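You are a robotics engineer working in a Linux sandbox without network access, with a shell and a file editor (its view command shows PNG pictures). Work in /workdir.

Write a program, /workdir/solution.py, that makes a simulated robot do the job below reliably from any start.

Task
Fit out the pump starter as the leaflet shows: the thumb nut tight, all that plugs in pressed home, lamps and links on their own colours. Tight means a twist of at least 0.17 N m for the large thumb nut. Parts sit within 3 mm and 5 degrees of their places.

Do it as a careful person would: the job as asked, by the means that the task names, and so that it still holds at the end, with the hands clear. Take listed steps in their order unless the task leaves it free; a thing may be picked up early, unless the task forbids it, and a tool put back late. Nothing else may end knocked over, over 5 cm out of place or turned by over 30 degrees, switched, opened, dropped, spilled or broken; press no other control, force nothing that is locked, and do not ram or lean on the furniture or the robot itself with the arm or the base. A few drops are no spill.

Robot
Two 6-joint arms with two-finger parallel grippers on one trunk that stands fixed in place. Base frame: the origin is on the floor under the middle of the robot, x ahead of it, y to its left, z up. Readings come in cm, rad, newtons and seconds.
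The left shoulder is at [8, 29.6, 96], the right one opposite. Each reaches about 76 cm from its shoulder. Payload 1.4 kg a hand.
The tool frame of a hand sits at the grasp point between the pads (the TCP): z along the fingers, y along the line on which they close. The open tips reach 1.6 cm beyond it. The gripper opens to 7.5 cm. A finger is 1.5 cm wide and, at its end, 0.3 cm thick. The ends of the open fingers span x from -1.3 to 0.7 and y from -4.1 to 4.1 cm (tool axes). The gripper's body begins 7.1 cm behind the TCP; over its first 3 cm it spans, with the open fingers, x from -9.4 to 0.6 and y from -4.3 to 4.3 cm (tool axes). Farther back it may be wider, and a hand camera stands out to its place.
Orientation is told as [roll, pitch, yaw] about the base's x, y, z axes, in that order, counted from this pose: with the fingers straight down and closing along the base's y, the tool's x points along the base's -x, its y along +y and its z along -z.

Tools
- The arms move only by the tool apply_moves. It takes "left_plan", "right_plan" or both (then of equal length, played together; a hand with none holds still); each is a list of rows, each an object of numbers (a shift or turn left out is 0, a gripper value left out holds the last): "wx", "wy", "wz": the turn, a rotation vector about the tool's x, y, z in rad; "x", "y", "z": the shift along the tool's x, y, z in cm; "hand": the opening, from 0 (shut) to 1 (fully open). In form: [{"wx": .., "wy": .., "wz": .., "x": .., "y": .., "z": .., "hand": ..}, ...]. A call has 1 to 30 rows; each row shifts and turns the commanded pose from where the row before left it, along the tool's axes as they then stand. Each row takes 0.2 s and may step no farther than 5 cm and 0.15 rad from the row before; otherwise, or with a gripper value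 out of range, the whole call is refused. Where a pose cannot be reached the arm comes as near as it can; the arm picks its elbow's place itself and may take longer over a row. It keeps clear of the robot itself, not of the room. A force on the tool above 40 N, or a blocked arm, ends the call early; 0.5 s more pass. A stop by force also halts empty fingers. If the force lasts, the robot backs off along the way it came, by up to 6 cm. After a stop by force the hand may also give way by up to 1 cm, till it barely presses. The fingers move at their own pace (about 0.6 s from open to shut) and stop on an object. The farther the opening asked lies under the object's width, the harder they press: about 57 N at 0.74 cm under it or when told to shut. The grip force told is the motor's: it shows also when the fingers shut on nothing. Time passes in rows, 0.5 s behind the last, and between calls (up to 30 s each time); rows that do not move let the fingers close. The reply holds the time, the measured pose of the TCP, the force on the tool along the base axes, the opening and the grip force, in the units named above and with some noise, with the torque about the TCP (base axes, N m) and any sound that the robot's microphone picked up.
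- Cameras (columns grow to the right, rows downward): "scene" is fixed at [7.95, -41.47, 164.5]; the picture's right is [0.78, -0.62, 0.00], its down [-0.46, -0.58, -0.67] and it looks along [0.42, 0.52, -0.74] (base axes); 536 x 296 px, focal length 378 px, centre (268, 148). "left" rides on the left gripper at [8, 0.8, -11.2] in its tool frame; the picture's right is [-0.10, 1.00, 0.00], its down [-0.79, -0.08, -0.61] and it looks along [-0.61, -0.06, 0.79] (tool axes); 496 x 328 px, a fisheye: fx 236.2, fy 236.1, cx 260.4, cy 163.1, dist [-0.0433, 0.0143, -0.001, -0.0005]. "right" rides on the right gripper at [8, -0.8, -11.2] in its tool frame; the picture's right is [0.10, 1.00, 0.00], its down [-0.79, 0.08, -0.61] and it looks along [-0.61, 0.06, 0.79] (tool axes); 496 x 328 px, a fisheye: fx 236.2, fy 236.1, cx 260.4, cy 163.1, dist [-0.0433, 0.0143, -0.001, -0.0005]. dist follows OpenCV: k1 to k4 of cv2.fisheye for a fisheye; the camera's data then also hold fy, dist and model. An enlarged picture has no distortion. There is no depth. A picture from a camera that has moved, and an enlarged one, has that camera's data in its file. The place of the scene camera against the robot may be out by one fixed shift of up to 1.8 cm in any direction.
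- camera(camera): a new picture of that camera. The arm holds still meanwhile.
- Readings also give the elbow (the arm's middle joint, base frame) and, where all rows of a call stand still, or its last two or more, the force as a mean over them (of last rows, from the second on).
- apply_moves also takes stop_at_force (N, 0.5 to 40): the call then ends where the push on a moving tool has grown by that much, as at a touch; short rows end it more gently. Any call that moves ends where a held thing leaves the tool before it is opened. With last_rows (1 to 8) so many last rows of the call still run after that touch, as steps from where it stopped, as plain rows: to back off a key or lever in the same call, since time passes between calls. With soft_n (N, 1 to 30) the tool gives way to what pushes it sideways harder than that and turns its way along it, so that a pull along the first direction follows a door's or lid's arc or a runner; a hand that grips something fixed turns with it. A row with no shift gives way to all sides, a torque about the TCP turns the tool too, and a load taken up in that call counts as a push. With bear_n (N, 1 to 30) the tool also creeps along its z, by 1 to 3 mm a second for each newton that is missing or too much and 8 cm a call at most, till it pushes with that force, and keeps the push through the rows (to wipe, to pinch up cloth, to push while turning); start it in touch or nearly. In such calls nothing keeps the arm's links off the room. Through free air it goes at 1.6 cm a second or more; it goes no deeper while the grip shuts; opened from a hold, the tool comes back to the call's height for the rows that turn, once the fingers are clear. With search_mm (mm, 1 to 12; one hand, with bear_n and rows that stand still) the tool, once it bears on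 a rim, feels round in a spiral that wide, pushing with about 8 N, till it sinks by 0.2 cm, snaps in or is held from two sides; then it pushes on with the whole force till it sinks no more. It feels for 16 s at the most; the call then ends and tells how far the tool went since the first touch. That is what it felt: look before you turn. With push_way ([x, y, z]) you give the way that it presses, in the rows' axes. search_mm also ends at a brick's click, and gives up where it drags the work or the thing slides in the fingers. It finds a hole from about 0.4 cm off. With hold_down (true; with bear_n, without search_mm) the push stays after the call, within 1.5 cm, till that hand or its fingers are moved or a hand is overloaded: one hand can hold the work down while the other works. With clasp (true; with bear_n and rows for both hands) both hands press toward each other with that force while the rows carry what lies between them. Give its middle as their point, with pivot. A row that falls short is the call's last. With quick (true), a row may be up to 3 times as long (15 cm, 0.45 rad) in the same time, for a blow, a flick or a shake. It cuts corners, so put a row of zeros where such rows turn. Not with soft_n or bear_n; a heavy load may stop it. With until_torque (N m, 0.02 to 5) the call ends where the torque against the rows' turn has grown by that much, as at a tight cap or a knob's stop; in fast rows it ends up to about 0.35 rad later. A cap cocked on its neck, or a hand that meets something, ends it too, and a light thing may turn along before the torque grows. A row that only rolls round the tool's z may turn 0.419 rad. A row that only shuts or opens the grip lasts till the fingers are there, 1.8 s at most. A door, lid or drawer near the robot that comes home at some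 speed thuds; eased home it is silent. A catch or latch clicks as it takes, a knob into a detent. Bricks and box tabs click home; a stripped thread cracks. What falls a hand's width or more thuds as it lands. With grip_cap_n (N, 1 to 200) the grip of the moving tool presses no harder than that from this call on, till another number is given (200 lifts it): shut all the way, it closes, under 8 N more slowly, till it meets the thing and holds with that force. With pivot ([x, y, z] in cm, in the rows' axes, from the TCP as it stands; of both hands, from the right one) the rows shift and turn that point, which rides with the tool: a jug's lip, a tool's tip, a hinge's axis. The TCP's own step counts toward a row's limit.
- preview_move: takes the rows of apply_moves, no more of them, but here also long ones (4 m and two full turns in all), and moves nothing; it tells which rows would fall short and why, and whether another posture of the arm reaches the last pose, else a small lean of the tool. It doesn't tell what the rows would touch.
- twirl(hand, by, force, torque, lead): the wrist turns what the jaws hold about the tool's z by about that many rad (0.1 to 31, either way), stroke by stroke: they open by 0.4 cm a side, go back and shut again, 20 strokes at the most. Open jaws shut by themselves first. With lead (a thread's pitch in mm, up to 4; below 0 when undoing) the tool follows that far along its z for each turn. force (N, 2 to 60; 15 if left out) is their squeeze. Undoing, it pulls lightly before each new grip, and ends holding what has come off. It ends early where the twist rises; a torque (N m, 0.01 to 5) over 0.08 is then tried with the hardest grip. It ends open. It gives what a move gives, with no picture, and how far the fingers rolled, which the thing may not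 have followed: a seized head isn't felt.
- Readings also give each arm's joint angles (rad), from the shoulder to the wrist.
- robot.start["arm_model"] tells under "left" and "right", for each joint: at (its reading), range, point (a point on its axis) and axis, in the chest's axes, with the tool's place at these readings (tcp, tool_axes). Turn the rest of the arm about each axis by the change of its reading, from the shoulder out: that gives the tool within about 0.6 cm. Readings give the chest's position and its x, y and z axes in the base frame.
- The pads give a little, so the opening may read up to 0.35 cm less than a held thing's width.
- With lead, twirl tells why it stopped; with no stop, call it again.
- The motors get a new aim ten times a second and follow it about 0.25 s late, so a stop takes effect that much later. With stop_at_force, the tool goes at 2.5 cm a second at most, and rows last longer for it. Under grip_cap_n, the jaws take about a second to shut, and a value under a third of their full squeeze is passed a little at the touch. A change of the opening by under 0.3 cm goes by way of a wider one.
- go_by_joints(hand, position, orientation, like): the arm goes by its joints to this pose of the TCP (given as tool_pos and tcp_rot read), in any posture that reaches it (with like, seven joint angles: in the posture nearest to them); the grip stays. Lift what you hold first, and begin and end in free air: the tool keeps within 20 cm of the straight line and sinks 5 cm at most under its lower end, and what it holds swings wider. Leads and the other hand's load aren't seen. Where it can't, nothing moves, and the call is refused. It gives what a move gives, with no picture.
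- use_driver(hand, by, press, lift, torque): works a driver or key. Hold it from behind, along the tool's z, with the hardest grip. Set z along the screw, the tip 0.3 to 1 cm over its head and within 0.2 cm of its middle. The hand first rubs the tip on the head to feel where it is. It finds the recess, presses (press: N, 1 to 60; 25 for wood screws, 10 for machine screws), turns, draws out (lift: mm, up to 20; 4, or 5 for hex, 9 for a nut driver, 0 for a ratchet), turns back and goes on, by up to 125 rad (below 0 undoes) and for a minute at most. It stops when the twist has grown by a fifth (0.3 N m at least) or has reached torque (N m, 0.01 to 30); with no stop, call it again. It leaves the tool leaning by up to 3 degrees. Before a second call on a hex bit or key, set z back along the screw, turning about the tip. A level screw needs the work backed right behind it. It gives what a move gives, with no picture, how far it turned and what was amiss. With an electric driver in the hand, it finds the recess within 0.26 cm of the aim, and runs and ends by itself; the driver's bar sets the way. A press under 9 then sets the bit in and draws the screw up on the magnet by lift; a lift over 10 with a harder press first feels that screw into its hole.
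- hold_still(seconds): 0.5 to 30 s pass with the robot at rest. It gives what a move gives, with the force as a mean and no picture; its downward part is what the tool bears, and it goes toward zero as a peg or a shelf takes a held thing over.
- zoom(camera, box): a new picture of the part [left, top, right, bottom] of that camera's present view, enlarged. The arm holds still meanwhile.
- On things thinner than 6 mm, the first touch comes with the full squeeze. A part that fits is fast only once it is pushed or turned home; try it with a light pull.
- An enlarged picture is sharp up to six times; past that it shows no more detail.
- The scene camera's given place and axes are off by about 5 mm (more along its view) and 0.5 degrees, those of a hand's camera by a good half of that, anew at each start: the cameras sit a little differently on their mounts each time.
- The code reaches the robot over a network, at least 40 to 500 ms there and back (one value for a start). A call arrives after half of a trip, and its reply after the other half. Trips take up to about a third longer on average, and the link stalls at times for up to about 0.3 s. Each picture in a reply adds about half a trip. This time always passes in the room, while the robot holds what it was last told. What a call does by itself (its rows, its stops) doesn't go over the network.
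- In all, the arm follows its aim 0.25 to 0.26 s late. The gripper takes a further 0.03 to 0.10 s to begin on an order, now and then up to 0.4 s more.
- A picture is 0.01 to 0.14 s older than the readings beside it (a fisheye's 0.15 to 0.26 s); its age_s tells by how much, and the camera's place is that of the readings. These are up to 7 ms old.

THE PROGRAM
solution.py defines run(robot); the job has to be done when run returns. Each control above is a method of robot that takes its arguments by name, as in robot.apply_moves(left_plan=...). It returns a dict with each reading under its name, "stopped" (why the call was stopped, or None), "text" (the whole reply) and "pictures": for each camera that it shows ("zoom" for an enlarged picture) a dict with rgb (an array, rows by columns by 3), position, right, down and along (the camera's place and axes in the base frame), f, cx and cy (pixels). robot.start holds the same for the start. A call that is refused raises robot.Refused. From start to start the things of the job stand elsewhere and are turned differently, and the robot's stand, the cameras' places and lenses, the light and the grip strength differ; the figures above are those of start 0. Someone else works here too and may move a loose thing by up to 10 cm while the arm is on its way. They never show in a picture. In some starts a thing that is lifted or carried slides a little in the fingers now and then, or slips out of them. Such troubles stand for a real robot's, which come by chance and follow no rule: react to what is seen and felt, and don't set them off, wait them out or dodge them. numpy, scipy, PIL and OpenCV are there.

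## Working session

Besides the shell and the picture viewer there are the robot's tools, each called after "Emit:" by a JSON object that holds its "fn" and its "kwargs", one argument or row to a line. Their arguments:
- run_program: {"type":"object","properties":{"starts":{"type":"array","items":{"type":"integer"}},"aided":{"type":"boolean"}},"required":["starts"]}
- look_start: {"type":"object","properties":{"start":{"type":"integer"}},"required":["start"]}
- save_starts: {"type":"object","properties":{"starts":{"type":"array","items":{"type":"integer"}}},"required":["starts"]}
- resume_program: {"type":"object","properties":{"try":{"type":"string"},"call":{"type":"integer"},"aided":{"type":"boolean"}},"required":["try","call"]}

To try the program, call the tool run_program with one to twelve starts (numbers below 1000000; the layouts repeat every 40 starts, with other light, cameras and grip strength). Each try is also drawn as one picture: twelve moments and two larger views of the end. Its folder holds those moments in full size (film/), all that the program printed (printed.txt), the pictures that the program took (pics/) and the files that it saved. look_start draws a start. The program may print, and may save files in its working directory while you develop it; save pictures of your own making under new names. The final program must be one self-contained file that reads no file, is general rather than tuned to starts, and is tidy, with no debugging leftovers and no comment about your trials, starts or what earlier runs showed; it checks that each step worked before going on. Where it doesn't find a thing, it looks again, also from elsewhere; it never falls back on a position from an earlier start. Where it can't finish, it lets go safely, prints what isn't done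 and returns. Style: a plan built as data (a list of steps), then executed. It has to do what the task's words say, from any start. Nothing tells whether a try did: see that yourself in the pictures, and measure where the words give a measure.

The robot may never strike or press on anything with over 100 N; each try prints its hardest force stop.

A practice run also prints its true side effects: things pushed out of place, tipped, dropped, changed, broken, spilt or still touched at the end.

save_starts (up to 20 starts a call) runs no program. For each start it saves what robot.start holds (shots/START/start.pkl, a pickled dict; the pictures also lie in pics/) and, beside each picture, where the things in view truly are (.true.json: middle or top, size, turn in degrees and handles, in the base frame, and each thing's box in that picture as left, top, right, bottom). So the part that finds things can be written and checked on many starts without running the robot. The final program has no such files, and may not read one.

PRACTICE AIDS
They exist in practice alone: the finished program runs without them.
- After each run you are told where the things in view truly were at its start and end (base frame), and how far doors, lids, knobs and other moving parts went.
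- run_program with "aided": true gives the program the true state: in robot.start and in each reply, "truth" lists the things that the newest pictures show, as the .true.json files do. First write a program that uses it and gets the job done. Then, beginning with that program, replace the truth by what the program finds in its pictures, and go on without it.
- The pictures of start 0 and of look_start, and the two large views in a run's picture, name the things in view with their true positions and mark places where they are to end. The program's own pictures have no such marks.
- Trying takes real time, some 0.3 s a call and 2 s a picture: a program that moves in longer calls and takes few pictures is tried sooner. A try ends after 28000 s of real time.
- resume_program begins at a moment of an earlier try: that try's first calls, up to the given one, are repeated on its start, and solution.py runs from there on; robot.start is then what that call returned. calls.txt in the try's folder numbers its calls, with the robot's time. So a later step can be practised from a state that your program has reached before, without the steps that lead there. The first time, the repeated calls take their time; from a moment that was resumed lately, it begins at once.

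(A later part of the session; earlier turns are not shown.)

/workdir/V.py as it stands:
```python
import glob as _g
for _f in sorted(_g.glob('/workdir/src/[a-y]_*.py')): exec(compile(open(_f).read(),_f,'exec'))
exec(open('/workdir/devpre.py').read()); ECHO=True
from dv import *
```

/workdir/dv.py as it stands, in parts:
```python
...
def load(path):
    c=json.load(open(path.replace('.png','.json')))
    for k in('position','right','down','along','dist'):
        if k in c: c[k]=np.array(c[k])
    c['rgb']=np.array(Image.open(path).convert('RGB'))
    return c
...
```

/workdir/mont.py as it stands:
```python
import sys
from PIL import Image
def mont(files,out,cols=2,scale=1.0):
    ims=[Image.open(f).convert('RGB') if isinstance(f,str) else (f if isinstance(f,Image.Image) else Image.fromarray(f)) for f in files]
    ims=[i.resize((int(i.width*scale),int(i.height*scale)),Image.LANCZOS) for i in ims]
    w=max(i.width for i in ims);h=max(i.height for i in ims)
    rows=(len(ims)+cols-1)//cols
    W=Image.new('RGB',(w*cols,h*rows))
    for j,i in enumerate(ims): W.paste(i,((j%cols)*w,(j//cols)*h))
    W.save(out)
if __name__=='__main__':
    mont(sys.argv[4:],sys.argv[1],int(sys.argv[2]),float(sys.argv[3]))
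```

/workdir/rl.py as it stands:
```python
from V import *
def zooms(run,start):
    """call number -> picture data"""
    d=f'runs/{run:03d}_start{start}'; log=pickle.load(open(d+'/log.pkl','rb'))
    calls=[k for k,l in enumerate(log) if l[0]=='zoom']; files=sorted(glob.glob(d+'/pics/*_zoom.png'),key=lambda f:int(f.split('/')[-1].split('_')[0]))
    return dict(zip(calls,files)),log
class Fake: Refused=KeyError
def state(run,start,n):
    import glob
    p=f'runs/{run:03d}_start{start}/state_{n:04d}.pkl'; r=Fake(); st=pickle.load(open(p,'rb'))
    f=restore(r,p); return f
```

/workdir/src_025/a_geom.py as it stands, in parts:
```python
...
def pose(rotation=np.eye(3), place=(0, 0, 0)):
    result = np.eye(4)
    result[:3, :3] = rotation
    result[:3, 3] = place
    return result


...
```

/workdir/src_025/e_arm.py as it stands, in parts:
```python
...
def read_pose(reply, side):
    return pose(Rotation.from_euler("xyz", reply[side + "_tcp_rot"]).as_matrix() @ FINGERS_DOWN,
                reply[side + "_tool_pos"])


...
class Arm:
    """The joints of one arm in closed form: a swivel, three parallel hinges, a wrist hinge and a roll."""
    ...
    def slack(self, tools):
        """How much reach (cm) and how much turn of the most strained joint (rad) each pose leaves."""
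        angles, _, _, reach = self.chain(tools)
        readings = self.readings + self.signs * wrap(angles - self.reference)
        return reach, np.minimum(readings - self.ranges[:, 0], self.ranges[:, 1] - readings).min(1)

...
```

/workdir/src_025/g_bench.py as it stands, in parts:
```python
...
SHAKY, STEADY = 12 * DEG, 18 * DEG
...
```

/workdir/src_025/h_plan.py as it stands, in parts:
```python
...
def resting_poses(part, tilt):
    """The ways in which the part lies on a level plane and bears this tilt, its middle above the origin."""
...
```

```bash
cd /workdir; W=200 ./L 25 139 '.' | awk -F'[][]' '$2>=396 && $2<=613' | grep -vE "track (left|right) (board|fuse|lamp|strap)|path|press|lowered|lined|settled|lifted" | cut -c1-190 | head -60; cd runs/025_start139; ls | grep -E "fit_0(4[0-9]|5[0-9]|6[01]).*(nut|grip|astray)" | tr '\n' ' '
```

```text
[396] grip thumb nut .97 76 False [. -.001 .011 . .002 .]
[396] first stroke 4.232 10
[396] 
[396] TROUBLE thumb nut the arm has no way there
[396] CHECK trouble 396
[406] astray thumb nut [1.2] .59 84 [41.7 9.5 74.3] [-.5 .7 .5] [-.043 .084 .156 .045 .062 -.025]
[406] astray thumb nut [1.18] .54 38 [40.7 9.7 74.8] [.9 .4 .] [-.089 .15 .264 -.089 .195 -.046]
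[407] astray thumb nut [1.17] .56 29 [56.3 4.5 76.8] [.8 .1 .5] [.012 .1 -.298 .046 -.143 -.07]
[408] astray thumb nut [1.15] .63 86 [42. 9.9 74.3] [-.8 .1 .5] [.158 .134 .096 -.072 -.059 .02]
[408] astray thumb nut [1.14] .58 86 [41.7 10.9 74.3] [-.4 -.7 .5] [.014 -.218 .334 .027 -.087 -.14]
[408] astray thumb nut [1.14] .44 63 [41.2 9.4 74.3] [.1 .8 .5] [-.048 .052 .151 .005 -.048 .022]
[409] astray thumb nut [] .33 15 [58.4 -8.8 73.6] [. . 1.] [-.12 -.249 .105 .033 .004 .002]
[410] astray thumb nut [] .0 0 [66.1 14.4 82.] [. . 1.] [. . . . . -.]
[413] track left thumb nut .86 19 [.445 -.053 .074 -. .002 -.005]
[417] track right thumb nut .65 15 [-.313 -.17 -.08 . -.001 .003]
[417] taking thumb nut 3.499 right 1 1.0 [41.528 9.723 76.157 -2.959 .359 .197]
[421] track right thumb nut .67 14 [.241 .095 -.021 . .002 -.001]
[421] taking thumb nut 3.529 right 1 1.0 [41.727 9.795 76.157 -2.959 .361 .197]
[426] track right thumb nut .5 29 [-.092 .013 .072 .004 -.002 .021]
[426] track right thumb nut .48 28 [-.348 .068 .031 -.002 -.003 -.012]
[426] 
[426] TROUBLE thumb nut it is not where it was
[426] CHECK trouble 426
[428] taking thumb nut 3.502 left 48 1.0 [41.555 10.022 76.032 .243 3.103 -.018]
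[433] track left thumb nut .68 28 [-.397 .047 -.115 -. -.001 -.002]
[433] taking thumb nut 3.497 left 48 1.0 [41.281 10.069 76.031 -.244 -3.074 .007]
[437] track left thumb nut .7 78 [-.092 .145 -.029 .001 .001 -.003]
[443] track left thumb nut .7 78 [.09 .064 -.073 -.001 -.002 -.002]
[447] closed 2.26 2.38 54.4 [.163 -.063 -.029 -.003 -.007 .]
[454] grip thumb nut .51 93 False [.039 .008 .176 -.001 .001 -.001]
[454] CHECK held 454
[454] placing 6 3.355 48
[458] grip thumb nut .74 53 False [.002 .001 .001 -. . -.]
[465] grip thumb nut .52 94 False [.002 .002 -.003 -. .001 -.001]
[477] CHECK laid 477
[477] taking thumb nut 1.717 left 1 1.0 [42.924 9.948 76.17 -1.021 2.829 .087]
[481] track left thumb nut .55 12 [-.142 -.236 -.06 . .001 -.002]
[481] track left thumb nut .59 13 [-.118 -.223 -.135 . -.001 .003]
[481] taking thumb nut 1.715 left 1 1.0 [42.807 9.731 76.17 -1.024 2.828 .087]
[486] track left thumb nut .47 28 [.144 .148 .058 .001 . -.005]
[486] track left thumb nut .51 30 [-.089 -.052 -.078 -. -.001 .006]
[490] track left thumb nut .57 35 [-.09 -.082 -.165 .008 -.003 -.025]
[494] closed 2.28 2.38 53.7 [-.001 .02 -.02 .001 .002 -.002]
[501] grip thumb nut .58 53 True [.132 .076 -.436 -.004 .557 .002]
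[501] CHECK held 501
[501] placing 0 inf 1
[501] placing 44 3.5 48
[505] grip thumb nut .86 30 False [-.015 . .012 . -.002 -.]
[513] grip thumb nut .6 55 False [-.004 .01 .006 -.001 .02 -.]
[524] CHECK laid 524
[524] taking thumb nut 1.977 left 1 1.0 [42.253 8.832 75.978 1.204 -2.552 .227]
[528] track left thumb nut .67 14 [-.026 .208 -.014 .001 -. .015]
[528] taking thumb nut 1.97 left 1 1.0 [42.274 9.123 75.936 1.187 -2.469 .277]
[532] track left thumb nut .54 33 [.009 .061 .16 -.003 .002 .012]
[536] track left thumb nut .37 23 [.072 -.036 .103 -.005 .003 .011]
[536] track left thumb nut .35 22 [.005 -.018 .421 .001 . .012]
[536] 
[536] TROUBLE thumb nut it is not where it was
[536] CHECK trouble 536
[538] taking thumb nut 3.564 left 48 1.0 [41.941 8.773 75.904 2.813 1.377 .008]
fit_0406_astray245.jpg fit_0406_astray246.jpg fit_0407_astray247.jpg fit_0408_astray248.jpg fit_0408_astray249.jpg fit_0408_astray250.jpg fit_0409_astray251.jpg fit_0410_astray252.jpg fit_0413_thumb_nut.jpg fit_0417_thumb_nut.jpg fit_0421_thumb_nut.jpg fit_0426_thumb_nut.jpg fit_0433_thumb_nut.jpg fit_0437_thumb_nut.jpg fit_0443_thumb_nut.jpg fit_0454_grip.jpg fit_0458_grip.jpg fit_0465_grip.jpg fit_0481_thumb_nut.jpg fit_0486_thumb_nut.jpg fit_0490_thumb_nut.jpg fit_0501_grip.jpg fit_0505_grip.jpg fit_0513_grip.jpg fit_0528_thumb_nut.jpg fit_0532_thumb_nut.jpg fit_0536_thumb_nut.jpg fit_0543_thumb_nut.jpg fit_0547_thumb_nut.jpg fit_0550_thumb_nut.jpg fit_0560_grip.jpg fit_0564_grip.jpg fit_0570_grip.jpg fit_0588_thumb_nut.jpg fit_0593_thumb_nut.jpg fit_0596_thumb_nut.jpg fit_0613_grip.jpg fit_0617_grip.jpg 
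```

```bash
cd /workdir/runs/025_start139; python ../../mont.py ../../v/a.png 4 0.55 fit_0406_astray245.jpg fit_0408_astray248.jpg fit_0426_thumb_nut.jpg fit_0443_thumb_nut.jpg fit_0454_grip.jpg fit_0490_thumb_nut.jpg fit_0501_grip.jpg fit_0536_thumb_nut.jpg fit_0550_thumb_nut.jpg fit_0596_thumb_nut.jpg fit_0613_grip.jpg fit_0647_grip.jpg
```

```text
(no output)
```

View /workdir/v/a.png

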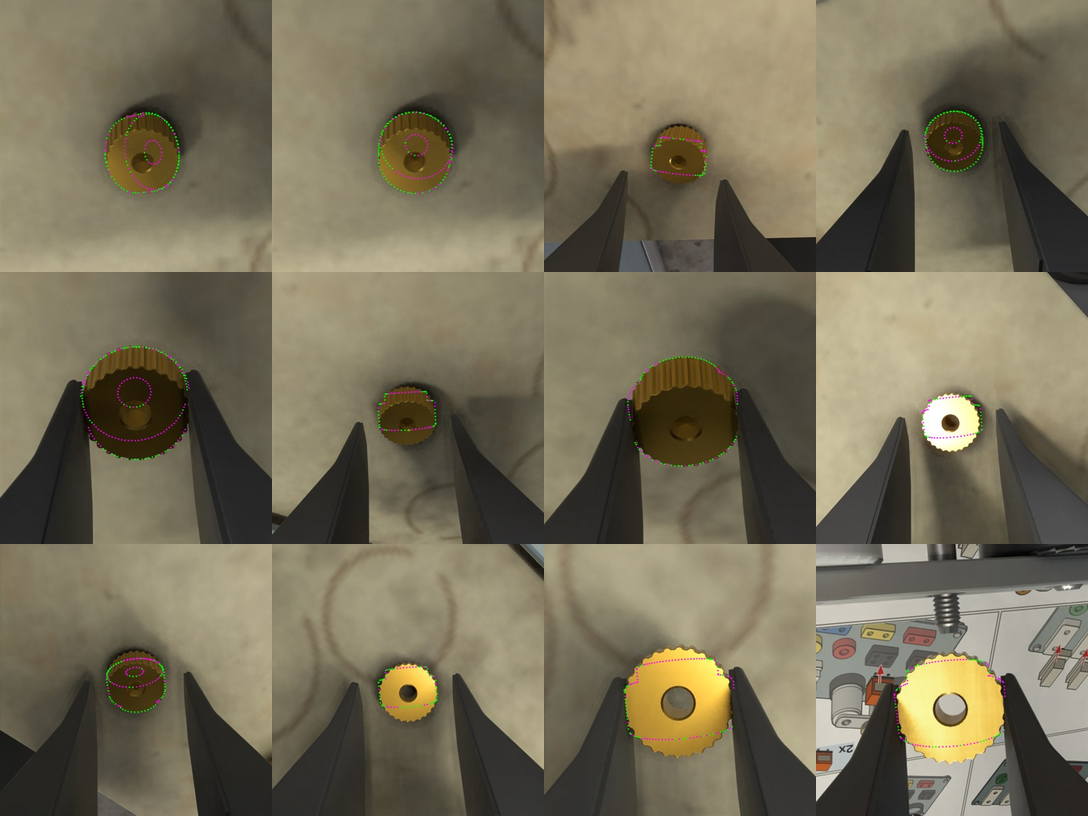

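```bash
cd /workdir; export OMP_NUM_THREADS=1; cat > t21.py <<'E'
from rl import *
import re,collections
rows=[]
for d in sorted(glob.glob('runs/02[345]_start*')):
    log=pickle.load(open(d+'/log.pkl','rb')); st=log[0][2]; arms={s:Arm(st,s) for s in('left','right')}
    for k,(n,a,r) in enumerate(log):
        if n!='apply_moves': continue
        s='left' if 'left_plan' in a else 'right'
        re_,sp=arms[s].slack(read_pose(r,s)[None])
        rows.append((re_[0],sp[0],norm(r[s+'_force']),'force' in (r['stopped'] or ''),'stretched' in r['text'],"can't take" in r['text'],d[5:],k,r[s+'_joint angles'][3]))
A=np.array([r[:6] for r in rows],float)
for lo,hi in zip([-9,0,.1,.2,.3,.5,.75,1,1.5,2,3,5],[0,.1,.2,.3,.5,.75,1,1.5,2,3,5,99]):
    m=(A[:,0]>lo)&(A[:,0]<=hi)
    if m.any(): print(lo,hi,m.sum(),'force med/95/max',np.percentile(A[m,2],[50,95,100]).round(1),'stops',A[m,3:].sum(0))
print([(r[6],r[7],round(r[0],2),round(r[1],2),r[3:6]) for r in rows if (r[4] or r[5]) and '142' not in r[6]][:25])
print(arms['left'].ranges,arms['left'].lengths,arms['left'].wrist)
Q=collections.defaultdict(list)
for d in sorted(glob.glob('runs/02[345]_start*')):
    for l in open(d+'/lines.txt'):
        m=re.match(r'\[(\d+) \d+s\] grip (\D+) ([\d.]+) (\d+)',l)
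        if m and not('139' in d and 'nut' in l): Q[m[2].split()[-1]].append((float(m[3]),d[5:],m[1]))
for k,v in Q.items(): q=np.array([x[0] for x in v]); print(k,len(q),np.percentile(q,[0,2,10,50]),[x for x in v if x[0]<.5][:8])
E
python t21.py
```

```text
-9 0 1 force med/95/max [0.9 0.9 0.9] stops [0. 0. 0.]
0 0.1 7 force med/95/max [1.6 2.4 2.4] stops [0. 0. 3.]
0.1 0.2 5 force med/95/max [1.9 2.  2. ] stops [0. 0. 0.]
0.2 0.3 8 force med/95/max [ 2.3 26.  36. ] stops [0. 1. 0.]
0.3 0.5 56 force med/95/max [3.7 7.4 9.9] stops [3. 0. 3.]
0.5 0.75 186 force med/95/max [ 4.6  9.4 19.6] stops [44.  2. 21.]
0.75 1 70 force med/95/max [3.2 8.3 9.3] stops [0. 0. 0.]
1 1.5 268 force med/95/max [ 2.9  7.4 12.8] stops [0. 0. 0.]
1.5 2 381 force med/95/max [ 2.7  8.1 12.6] stops [0. 0. 0.]
2 3 2089 force med/95/max [ 2.7  6.5 13. ] stops [0. 0. 0.]
3 5 4171 force med/95/max [ 3.5  8.9 28.5] stops [0. 0. 0.]
5 99 6973 force med/95/max [ 2.4  7.6 38.8] stops [5. 0. 0.]
[('023_start47', 236, np.float64(0.03), np.float64(0.27), (False, False, True)), ('023_start47', 239, np.float64(0.03), np.float64(0.26), (False, False, True)), ('023_start47', 243, np.float64(0.03), np.float64(0.26), (False, False, True)), ('024_start97', 149, np.float64(0.22), np.float64(0.39), (False, True, False)), ('024_start97', 153, np.float64(0.44), np.float64(0.47), (True, False, True)), ('024_start97', 157, np.float64(0.42), np.float64(0.41), (True, False, True)), ('024_start97', 161, np.float64(0.42), np.float64(0.33), (True, False, True))]
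[[-2.583  3.019]
 [-1.536  2.059]
 [ 0.035  3.054]
 [-1.536  1.536]
 [ 0.035  3.107]
 [-2.059  2.059]] [ 1.999 26.404 25.221  7.403] [ -4.406   0.007 -16.629]
capacitor 257 [0.51  0.552 0.666 0.81 ] []
strap 117 [0.74  0.75  0.776 0.86 ] []
nut 87 [0.62 0.67 0.79 0.89] []
carrier 120 [0.43  0.548 0.699 0.845] [(0.43, '025_start139', '1352')]
relay 89 [0.5   0.615 0.768 0.94 ] []
lamp 138 [0.56  0.6   0.667 0.81 ] []
link 147 [0.49  0.589 0.656 0.81 ] [(0.49, '023_start50', '1494')]
rest 90 [0.7   0.738 0.789 0.87 ] []
```

```bash
cd /workdir; n=$(./L 25 139 'TROUBLE second fuse' | head -1 | sed -E 's/\[([0-9]+)\].*/\1/'); echo $n; W=180 ./L 25 139 '.' | awk -F'[][]' -v n=$n '$2>=n-30 && $2<=n+110' | grep -vE "track (left|right) (board|fuse|lamp|strap)|path|press|lowered|lined|settled|lifted" | cut -c1-200 | head -50; echo; W=180 ./L 25 142 '.' | awk -F'[][]' '$2>=815 && $2<=850' | cut -c1-180; echo; W=220 ./L 25 122 'STOPPED|TROUBLE|SAID' | grep -v -E "snap|blocked" | head -5
```

```text
1498
[1469] STOPPED stopped in row 4 (right hand): the arm was blocked (hand on something outside); the commanded pose is now the measured one
[1469] SAID ['stopped in row 4 (right hand): the arm was blocked (hand on something outside); the commanded pose is now the measured one']
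[1470] STOPPED stopped in row 15 (right hand): the arm was blocked (hand on something outside); the commanded pose is now the measured one
[1470] SAID ['stopped in row 15 (right hand): the arm was blocked (hand on something outside); the commanded pose is now the measured one']
[1471] STOPPED stopped in row 18 (right hand): the arm was blocked; the commanded pose is now the measured one
[1471] SAID ['stopped in row 18 (right hand): the arm was blocked; the commanded pose is now the measured one']
[1474] grip second fuse carrier .83 35 False [. .001 -.002 -. -. .]
[1474] at [-1.505 .027 .091 -.019 .014 .007] False
[1483] grip second fuse carrier .64 121 False [.015 .002 .046 -.001 -.014 .001]
[1495] grip second fuse carrier .83 35 False [-.001 . .001 -. -. .]
[1495] at [.119 -.222 .074 -.002 .008 .001] False
[1498] 
[1498] TROUBLE second fuse carrier it has slipped from its hold
[1498] CHECK trouble 1498
[1508] astray second fuse carrier [.91] .0 0 [99. 26.8 77.] [-.9 .4 -.2] [. . -. -. . .]
[1508] astray second fuse carrier [.9] .0 0 [98.1 28.4 77.] [-.1 -1. -.2] [. . -. . . .]
[1508] astray second fuse carrier [.88] .0 0 [99. 27. 77.] [-1. .2 -.2] [. . -. . . -.]
[1509] astray second fuse carrier [.86] .67 29 [62.1 13.4 78.8] [-.9 -.2 -.3] [.033 -.052 .375 .004 .033 .023]
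[1510] astray second fuse carrier [.85] .0 0 [98.3 28.3 77.] [-.3 -.9 -.2] [. . -. -. . .]
[1510] astray second fuse carrier [.85] .0 0 [98.7 28.1 77.] [-.7 -.7 -.2] [. . -. -. . -.]
[1511] astray second fuse carrier [] .74 14 [65.8 1.1 76.1] [. . 1.] [-.039 .197 -1.881 .03 .159 -.004]
[1511] taking second fuse carrier 8.33 right 3 1.0 [59.335 12.726 78.55 -.245 2.095 .139]
[1515] measure second fuse carrier .09 3 False [.018 -.04 .001 .001 . .007]
[1516] astray second fuse carrier [.82] .52 30 [78.9 28.6 75.3] [-.9 .4 -.2] [-.201 .248 .033 .089 .082 .025]
[1516] astray second fuse carrier [.8] .5 25 [78.9 28.7 75.3] [-1. .2 -.2] [-.065 .181 -.001 .088 .052 -.085]
[1516] astray second fuse carrier [.76] .5 20 [78.6 29.8 75.3] [-.7 -.7 -.2] [.07 -.088 .055 .205 .376 .029]
[1516] astray second fuse carrier [.76] .55 27 [78.5 29.9 75.3] [-.6 -.8 -.2] [-.048 .113 .222 .21 .371 .062]
[1517] astray second fuse carrier [.76] .8 4 [80.5 17.1 76.7] [-.9 -.2 -.3] [.017 .018 .065 .03 .017 -.013]
[1517] astray second fuse carrier [.76] 1.0 7 [80.4 17.2 76.] [-.8 -.3 .6] [-.014 -.006 -.045 .076 .026 -.026]
[1518] astray second fuse carrier [] .31 17 [62.2 13.4 78.8] [-.9 -.2 -.3] [.248 -.414 .809 -.035 .14 -.045]
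[1519] astray second fuse carrier [] .38 13 [65.8 1.1 76.1] [. . 1.] [-.068 .759 -.484 -.074 .003 .004]
[1524] astray second fuse carrier [.84] .36 17 [47.6 6.8 76.3] [-.9 .1 -.3] [-.106 .062 -.068 -.011 -.091 -.097]
[1524] astray second fuse carrier [.8] .39 18 [47.6 6.7 76.3] [-.9 .2 -.3] [-.151 -.037 -.112 .048 -.103 -.03]
[1524] astray second fuse carrier [.77] .75 36 [47.1 8.9 76.3] [-.8 -.5 -.3] [-.308 -.009 -.041 -. .018 -.038]
[1524] astray second fuse carrier [.73] .84 41 [46.8 8.6 76.3] [-.7 -.6 -.3] [-.031 .307 .015 -.002 .017 -.168]
[1524] astray second fuse carrier [.71] .48 24 [46.1 7.1 76.3] [-.5 .8 -.3] [-.24 -.251 .032 -.012 -.204 -.019]
[1524] astray second fuse carrier [.68] .33 16 [44.5 8.2 75.6] [.8 -.2 .6] [.219 -.24 .168 -.09 -.074 .095]
[1525] astray second fuse carrier [] .11 4 [62.2 13.4 78.8] [-.9 -.2 -.3] [.099 -.1 .482 -.056 -.016 -.039]
[1526] astray second fuse carrier [] .57 12 [65.8 1.1 76.1] [. . 1.] [-.758 .572 -.673 -.046 -.094 .048]
[1526] taking second fuse carrier 5.026 left 39 1.0 [44.613 7.654 76.228 -2.77 -.733 -.856]
[1531] track left second fuse carrier 1.0 40 [.092 -.06 .004 -.003 .002 .006]
[1536] track left second fuse carrier .97 96 [-.04 .045 .152 -.008 .014 .001]
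[1539] track left second fuse carrier .97 92 [.029 -.013 .104 -.008 .014 .009]
[1542] closed 1.5 1.61 53.5 [.051 -.046 .012 -.004 -.004 -.]
[1549] grip second fuse carrier .94 149 False [.03 .07 -.052 -.013 -.019 .01]
[1549] CHECK held 1549
[1549] placing 28 4.369 39
[1552] grip second fuse carrier .8 45 False [-.001 -. -.001 -. . .]
[1558] grip second fuse carrier .85 140 False [.004 -.006 -.008 . .001 .]
[1580] CHECK laid 1580

[819] stroke 22 2.32 52.5 [.06, .05, .09]
[827] stroke 23 2.26 51.9 [.11, .18, .57]
[832] track left board .68 393 [.032 -.014 -.04 .001 -.003 .01]
[832] measure thumb nut .88 53 False [-.039 -.018 -.071 .006 -.003 -.002]
[832] confirm thumb nut .883 [-.038 -.021 -.009 . . -.002]
[837] STOPPED stopped in row 6 (left hand): the held thing left the tool; the commanded pose is now the measured one
[837] SAID ['stopped in row 6 (left hand): the held thing left the tool; the commanded pose is now the measured one']
[837] stroke 24 .0 35.4 [.48, .5, -.03]
[845] stroke 25 2.27 51.8 [.48, .37, .45]
[850] track left board .79 427 [-.028 .113 .181 -. .004 .014]
[850] measure thumb nut .92 102 False [.007 .032 .049 -.006 -. -.]
[850] confirm thumb nut .919 [.004 .033 .039 . . -.]
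[850] CHECK done 850
[850] taking first fuse carrier 2.193 left 1 1.0 [53.278 27.561 79.484 .188 2.35 -.078]
[850] path left 3 .85

[174] STOPPED stopped in row 11 (left hand): the held thing left the tool; the commanded pose is now the measured one
[174] SAID ['stopped in row 11 (left hand): the held thing left the tool; the commanded pose is now the measured one']
[174] TROUBLE start capacitor the hand was stopped on its way
```

```bash
cd /workdir; W=180 ./L 25 139 '.' | awk -F'[][]' '$2>=1252 && $2<=1472' | grep -vE "track (left|right) (board|fuse|lamp|strap)|path|press|lowered|settled|lifted|SAID" | cut -c1-150 | head -70; echo; W=180 ./L 25 139 '.' | awk -F'[][]' '$2>=1580 && $2<=1720' | grep -E "taking|CHECK|at |regrip|confirm|snap" | cut -c1-150 | head -20
```

```text
[1252] measure first fuse carrier .84 63 False [-.014 -.01 .037 .018 .004 .005]
[1252] confirm first fuse carrier .84 [-.015 -.01 .037 . . .005]
[1252] CHECK done 1252
[1252] taking second fuse carrier 7.594 left 3 1.0 [49.543 35.559 77.788 .265 2.169 -.138]
[1256] measure second fuse carrier .88 23 False [.011 .004 .019 . -. .]
[1256] taking second fuse carrier 6.513 left 3 1.0 [49.635 35.595 77.788 .263 2.169 -.137]
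[1269] closed 1.5 1.61 53.8 [.049 -.009 -.029 .002 -.004 .]
[1276] grip second fuse carrier .8 136 True [.021 -.08 .023 .007 .016 .003]
[1276] CHECK held 1276
[1276] placing 2 4.528 3
[1279] grip second fuse carrier .98 63 False [-.039 .007 -.007 -.001 -.018 -.]
[1284] grip second fuse carrier .93 165 False [.023 .016 -.056 -.004 -.008 -.001]
[1287] lined up [.079 -.037 .377 .003 -.003 .004]
[1303] CHECK laid 1303
[1303] taking second fuse carrier 2.875 right 1 1.0 [42.297 7.393 77.958 -1.14 -2.727 -.114]
[1308] track right second fuse carrier .38 14 [-.279 .231 -.087 .005 -.005 .007]
[1308] track right second fuse carrier .69 24 [-2.236 2.224 .214 -.004 -.011 .014]
[1308] taking second fuse carrier 2.845 right 1 1.0 [40.083 9.637 77.958 -1.12 -2.734 -.112]
[1313] track right second fuse carrier .69 58 [.172 -.057 -.105 .004 .028 -.002]
[1316] track right second fuse carrier .62 52 [-.294 .286 -.061 -.012 .008 -.016]
[1329] closed 1.51 1.61 53.7 [-.03 .027 -.01 . . .002]
[1334] grip second fuse carrier .54 89 False [.042 .063 .034 .005 .001 .011]
[1334] CHECK held 1334
[1334] placing 0 1.838 1
[1338] grip second fuse carrier .5 83 False [-.011 .005 .016 -. -.002 .001]
[1343] grip second fuse carrier .65 77 True [1.647 -.112 .638 .013 .184 -.004]
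[1345] lined up [-.116 -.163 .314 -.008 .018 .004]
[1352] grip second fuse carrier .43 50 False [.305 -.006 -.192 .002 .076 -.002]
[1352] at [-.831 -.559 -.427 -.025 .019 -.002] False
[1359] grip second fuse carrier .7 130 True [-.255 .147 -1.22 -.007 .257 .013]
[1361] lined up [.589 .517 3.081 -. -.031 .006]
[1375] grip second fuse carrier .76 50 False [.008 -.001 -.005 -. .004 .]
[1375] at [.29 .492 3.05 .032 -.012 .008] False
[1385] grip second fuse carrier .62 116 False [.001 .015 -.012 -.002 .004 .001]
[1387] lined up [.666 .7 3.101 -.004 -.027 .008]
[1395] grip second fuse carrier .62 116 False [.002 .002 -.005 -.001 -.001 .]
[1395] at [.376 .495 3.291 .022 -.03 .003] False
[1404] grip second fuse carrier .64 118 False [.001 -. -.005 -.001 -. .]
[1405] lined up [1.007 .943 3.412 .018 -.035 .009]
[1408] STOPPED stopped in row 1 (right hand): the force on the tool passed its limit at 40 N (the readings are from after the stop); the commanded pos
[1409] STOPPED stopped in row 14 (right hand): the arm was blocked (hand on something outside); the commanded pose is now the measured one
[1413] grip second fuse carrier .56 102 False [.001 .004 -.004 -.001 -. .001]
[1413] at [1.567 1.234 2.147 .218 -.073 -.029] False
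[1430] grip second fuse carrier .61 107 False [-. .006 .002 -.001 .001 .001]
[1433] lined up [-.404 -.396 .32 -.019 .022 .003]
[1445] grip second fuse carrier .81 35 False [-. . -.001 -. -. .]
[1445] at [-.642 -.742 .091 -.023 .028 -.015] False
[1456] grip second fuse carrier .62 118 False [-.002 -.003 -.001 -.002 -. -.002]
[1462] lined up [.093 .084 1.116 -.001 -.001 .002]
[1469] STOPPED stopped in row 4 (right hand): the arm was blocked (hand on something outside); the commanded pose is now the measured one
[1470] STOPPED stopped in row 15 (right hand): the arm was blocked (hand on something outside); the commanded pose is now the measured one
[1471] STOPPED stopped in row 18 (right hand): the arm was blocked; the commanded pose is now the measured one

[1580] CHECK laid 1580
[1580] taking second fuse carrier 2.794 right 1 1.0 [43.454 4.384 77.974 -1.162 -2.806 -.065]
[1585] taking second fuse carrier 2.741 right 1 1.0 [43.046 4.473 77.974 -1.155 -2.809 -.065]
[1612] CHECK held 1612
[1635] SAID ['heard: snap', 'stopped in row 21 (right hand): the arm was blocked; the commanded pose is now the measured one']
[1639] at [-.034 -.026 .08 .05 -.023 .007] True
[1645] confirm second fuse carrier .935 [.005 -.02 .044 . . -.002]
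[1645] CHECK done 1645
[1645] taking first relay .709 left 1 1.0 [41.068 31.88 77.909 .324 2.601 -.087]
[1650] taking first relay .71 left 1 1.0 [41.123 31.995 77.909 .313 2.602 -.084]
[1667] CHECK held 1667
[1686] SAID ['heard: snap']
[1689] at [.046 .002 -.064 .004 -.029 .001] True
[1698] confirm first relay .968 [.028 .012 -.048 . . .006]
[1698] CHECK done 1698
[1698] taking second relay .559 left 1 1.0 [42.504 37.422 77.909 .32 2.601 -.086]
[1702] taking second relay .558 left 1 1.0 [42.504 37.447 77.909 .315 2.602 -.084]
```

```bash
cd /workdir/runs/025_start139; python ../../mont.py ../../v/a.png 4 0.55 fit_1284_grip.jpg fit_1308_second*.jpg fit_1313_second*.jpg fit_1316_second*.jpg fit_1334_grip.jpg fit_1343_grip.jpg fit_1359_grip.jpg fit_1385_grip.jpg; cd ../..;  W=180 ./L 25 139 '.' | awk -F'[][]' '$2>=1284 && $2<=1308' | cut -c1-150
```

```text
[1284] grip second fuse carrier .93 165 False [.023 .016 -.056 -.004 -.008 -.001]
[1287] lined up [.079 -.037 .377 .003 -.003 .004]
[1295] lowered [-.067 .092 .037 .009 .009 .002]
[1296] press 2 [-.034 .069 .088 .004 .007 -.002] [-.8 .3 3.5] [.03, .0, .03]
[1303] CHECK laid 1303
[1303] taking second fuse carrier 2.875 right 1 1.0 [42.297 7.393 77.958 -1.14 -2.727 -.114]
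[1303] path left 1 .93
[1304] path right 1 1.18
[1308] track right second fuse carrier .38 14 [-.279 .231 -.087 .005 -.005 .007]
[1308] track right second fuse carrier .69 24 [-2.236 2.224 .214 -.004 -.011 .014]
[1308] taking second fuse carrier 2.845 right 1 1.0 [40.083 9.637 77.958 -1.12 -2.734 -.112]
```

View /workdir/v/a.png

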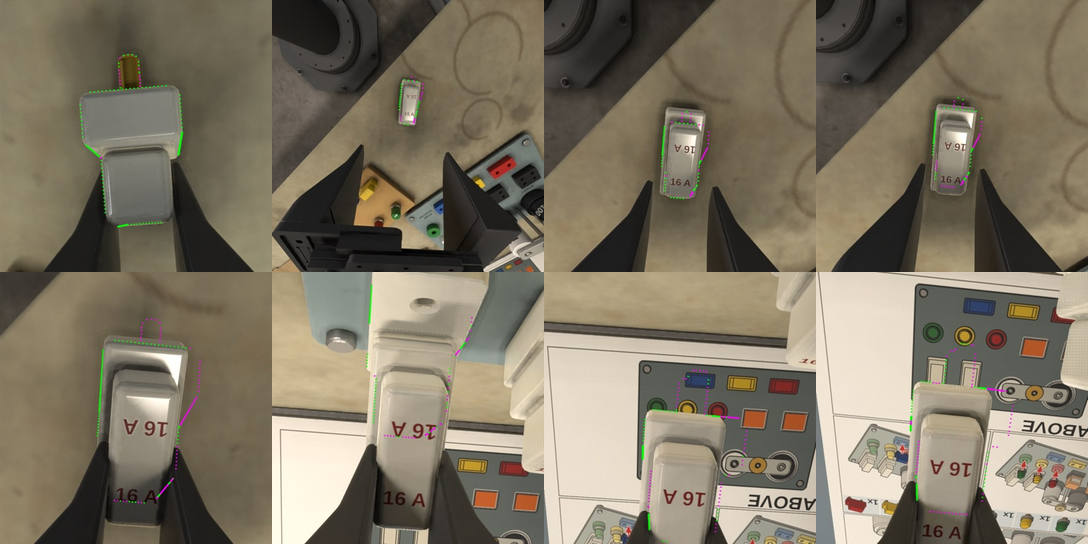

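```bash
cd /workdir; export OMP_NUM_THREADS=1; cat > t22.py <<'E'
from rl import *
f=state(25,139,1303); p=f.things['second fuse carrier']; print(p.pose.round(2),p.holder,f.level)
for n,p in f.things.items():
    if isinstance(p,Part):
        print(n,[[(r[2,:3].round(2).tolist(),round(r[2,3],2)) for r in resting_poses(p,t)] for t in (STEADY,)], len(resting_poses(p,SHAKY)))
E
python t22.py | cut -c1-400 | sed 's/np.float64//g'
```

```text
[[ 0.39  0.71  0.59 40.85]
 [-0.39  0.7  -0.59  8.86]
 [-0.83  0.    0.55 75.6 ]
 [ 0.    0.    0.    1.  ]] None 73.63753805902894
strap rest [[([0.0, 0.0, 1.0], (0.0)), ([-0.0, 0.0, -1.0], (1.7)), ([1.0, 0.0, 0.0], (2.42)), ([-1.0, 0.0, 0.0], (2.42))]] 4
start capacitor [[([-0.71, 0.71, 0.0], (1.95)), ([0.0, 0.0, 1.0], (0.0))]] 3
run capacitor [[([0.71, 0.71, 0.0], (1.71)), ([0.0, 0.0, 1.0], (0.0))]] 2
strap [[([-0.0, 0.0, -1.0], (0.6)), ([0.0, 0.0, 1.0], (0.0)), ([-1.0, 0.0, 0.0], (1.1)), ([1.0, 0.0, 0.0], (1.1))]] 4
thumb nut [[([-0.0, 0.0, -1.0], (1.4)), ([0.0, 0.0, 1.0], (0.0)), ([-0.65, -0.53, 0.55], (0.71)), ([0.77, -0.63, 0.0], (1.16))]] 4
first fuse carrier [[([0.0, 0.99, -0.17], (1.26)), ([-0.0, -0.99, -0.17], (1.26)), ([-0.0, 0.0, -1.0], (3.01)), ([0.94, 0.0, -0.33], (2.69)), ([-0.94, 0.0, -0.33], (2.69)), ([-0.83, 0.0, 0.55], (1.97)), ([0.83, 0.0, 0.55], (1.97))]] 7
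second fuse carrier [[([0.0, 0.99, -0.17], (1.26)), ([-0.0, -0.99, -0.17], (1.26)), ([-0.0, 0.0, -1.0], (3.01)), ([0.94, 0.0, -0.33], (2.69)), ([-0.94, 0.0, -0.33], (2.69)), ([-0.83, 0.0, 0.55], (1.97)), ([0.83, 0.0, 0.55], (1.97))]] 7
first relay [[([-1.0, 0.0, -0.01], (1.1)), ([1.0, 0.0, -0.01], (1.1)), ([-0.0, -1.0, -0.01], (1.41)), ([0.0, 1.0, -0.01], (1.41)), ([-0.0, 0.0, -1.0], (3.52)), ([0.0, 0.0, 1.0], (0.9))]] 10
second relay [[([-1.0, 0.0, -0.01], (1.1)), ([1.0, 0.0, -0.01], (1.1)), ([-0.0, -1.0, -0.01], (1.41)), ([0.0, 1.0, -0.01], (1.41)), ([-0.0, 0.0, -1.0], (3.52)), ([0.0, 0.0, 1.0], (0.9))]] 10
green lamp [[([0.63, -0.77, -0.09], (0.95)), ([-0.0, 0.0, -1.0], (2.58)), ([0.0, 0.0, 1.0], (0.9))]] 3
yellow lamp [[([0.63, -0.77, -0.09], (0.95)), ([-0.0, 0.0, -1.0], (2.58)), ([0.0, 0.0, 1.0], (0.9))]] 3
red lamp [[([0.63, -0.77, -0.09], (0.95)), ([-0.0, 0.0, -1.0], (2.58)), ([0.0, 0.0, 1.0], (0.9))]] 3
blue link [[([1.0, 0.0, 0.0], (0.59)), ([-1.0, 0.0, 0.0], (0.59)), ([-0.0, 0.0, -1.0], (2.41)), ([-0.0, -0.94, -0.33], (1.77)), ([0.0, 0.94, -0.33], (1.77))]] 5
yellow link [[([1.0, 0.0, 0.0], (0.59)), ([-1.0, 0.0, 0.0], (0.59)), ([-0.0, 0.0, -1.0], (2.41)), ([-0.0, -0.94, -0.33], (1.77)), ([0.0, 0.94, -0.33], (1.77))]] 5
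red link [[([1.0, 0.0, 0.0], (0.59)), ([-1.0, 0.0, 0.0], (0.59)), ([-0.0, 0.0, -1.0], (2.41)), ([-0.0, -0.94, -0.33], (1.77)), ([0.0, 0.94, -0.33], (1.77))]] 5
```

```bash
cd /workdir; cat src/a_geom.py | sed -n 1,134p | grep -A3 -E "^def " | grep -vE "^--|^$" | cut -c1-150 | head -90
```

```text
def turn(vector):
    return Rotation.from_rotvec(vector).as_matrix()
def turn_vector(rotation):
    return Rotation.from_matrix(rotation).as_rotvec()
def pose(rotation=np.eye(3), place=(0, 0, 0)):
    result = np.eye(4)
    result[:3, :3] = rotation
    result[:3, 3] = place
def upright(x, y, z=0.0, yaw=0.0):
    return pose(turn([0, 0, yaw]), (x, y, z))
def yaws(count):
    return [upright(0, 0, 0, 2 * math.pi * k / count) for k in range(count)]
def raised(frame, height):
    return upright(0, 0, height) @ frame
def backed(tool, height):
    """The tool pose raised by this height, at first along the planes of its pads."""
    way = UP - tool[:3, 1] * tool[2, 1]
    return upright(*(min(height, 1.3) * way[:2] / way[2]), height) @ tool
def wrap(angle):
    return (angle + math.pi) % (2 * math.pi) - math.pi
def carry(frame, points):
    return np.asarray(points, float) @ frame[:3, :3].T + frame[:3, 3]
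def unit(vectors):
    return vectors / (norm(vectors, axis=-1, keepdims=True) + 1e-12)
def dot(first, second):
    return (first * second).sum(-1)
def nudge(six):
    """The pose made of a shift and a rotation vector."""
    return pose(turn(six[3:]), six[:3])
def six_of(frame):
    return np.r_[frame[:3, 3], turn_vector(frame[:3, :3])]
def difference(first, second):
    """The shift and the rotation vector that lead from the first pose to the second, in the outer frame."""
    return np.r_[second[:3, 3] - first[:3, 3], turn_vector(second[:3, :3] @ first[:3, :3].T)]
def near(first, second, shift, angle):
    change = difference(first, second)
    return norm(change[:3]) < shift and norm(change[3:]) < angle
def offset_by(frames, sixes):
    """Undoes `difference`, for one pose or for a stack of them."""
    result = np.array(frames)
    result[..., :3, :3] = turn(sixes[..., 3:]) @ frames[..., :3, :3]
def between(first, second, step, angle):
    """Poses that lead evenly from the first (left out) to the second."""
    change = difference(first, second)
    count = math.ceil(max(norm(change[:3]) / step, norm(change[3:]) / angle, 1e-6))
def adjoint(frame):
    """Carries a small nudge given in a frame over to the frame around it."""
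    rotation = frame[:3, :3]
    return np.block([[rotation, np.cross(np.eye(3), frame[:3, 3]) @ rotation], [np.zeros((3, 3)), rotation]])
def doubt_about(frame, shift, angle):
    """The covariance of a pose that may be shifted along, and turned about, the axes of the given frame."""
    lever = adjoint(frame) * np.r_[np.broadcast_to(shift, 3), np.broadcast_to(angle, 3)]
    return lever @ lever.T
def tool_rotation(yaw, pitch):
    """Fingers down, leaned outward by pitch, heading along yaw."""
    return turn([0, 0, yaw]) @ turn([0, -pitch, 0]) @ FINGERS_DOWN
def square_axes(columns):
    left, _, right = np.linalg.svd(np.transpose(columns))
    return left @ right
```

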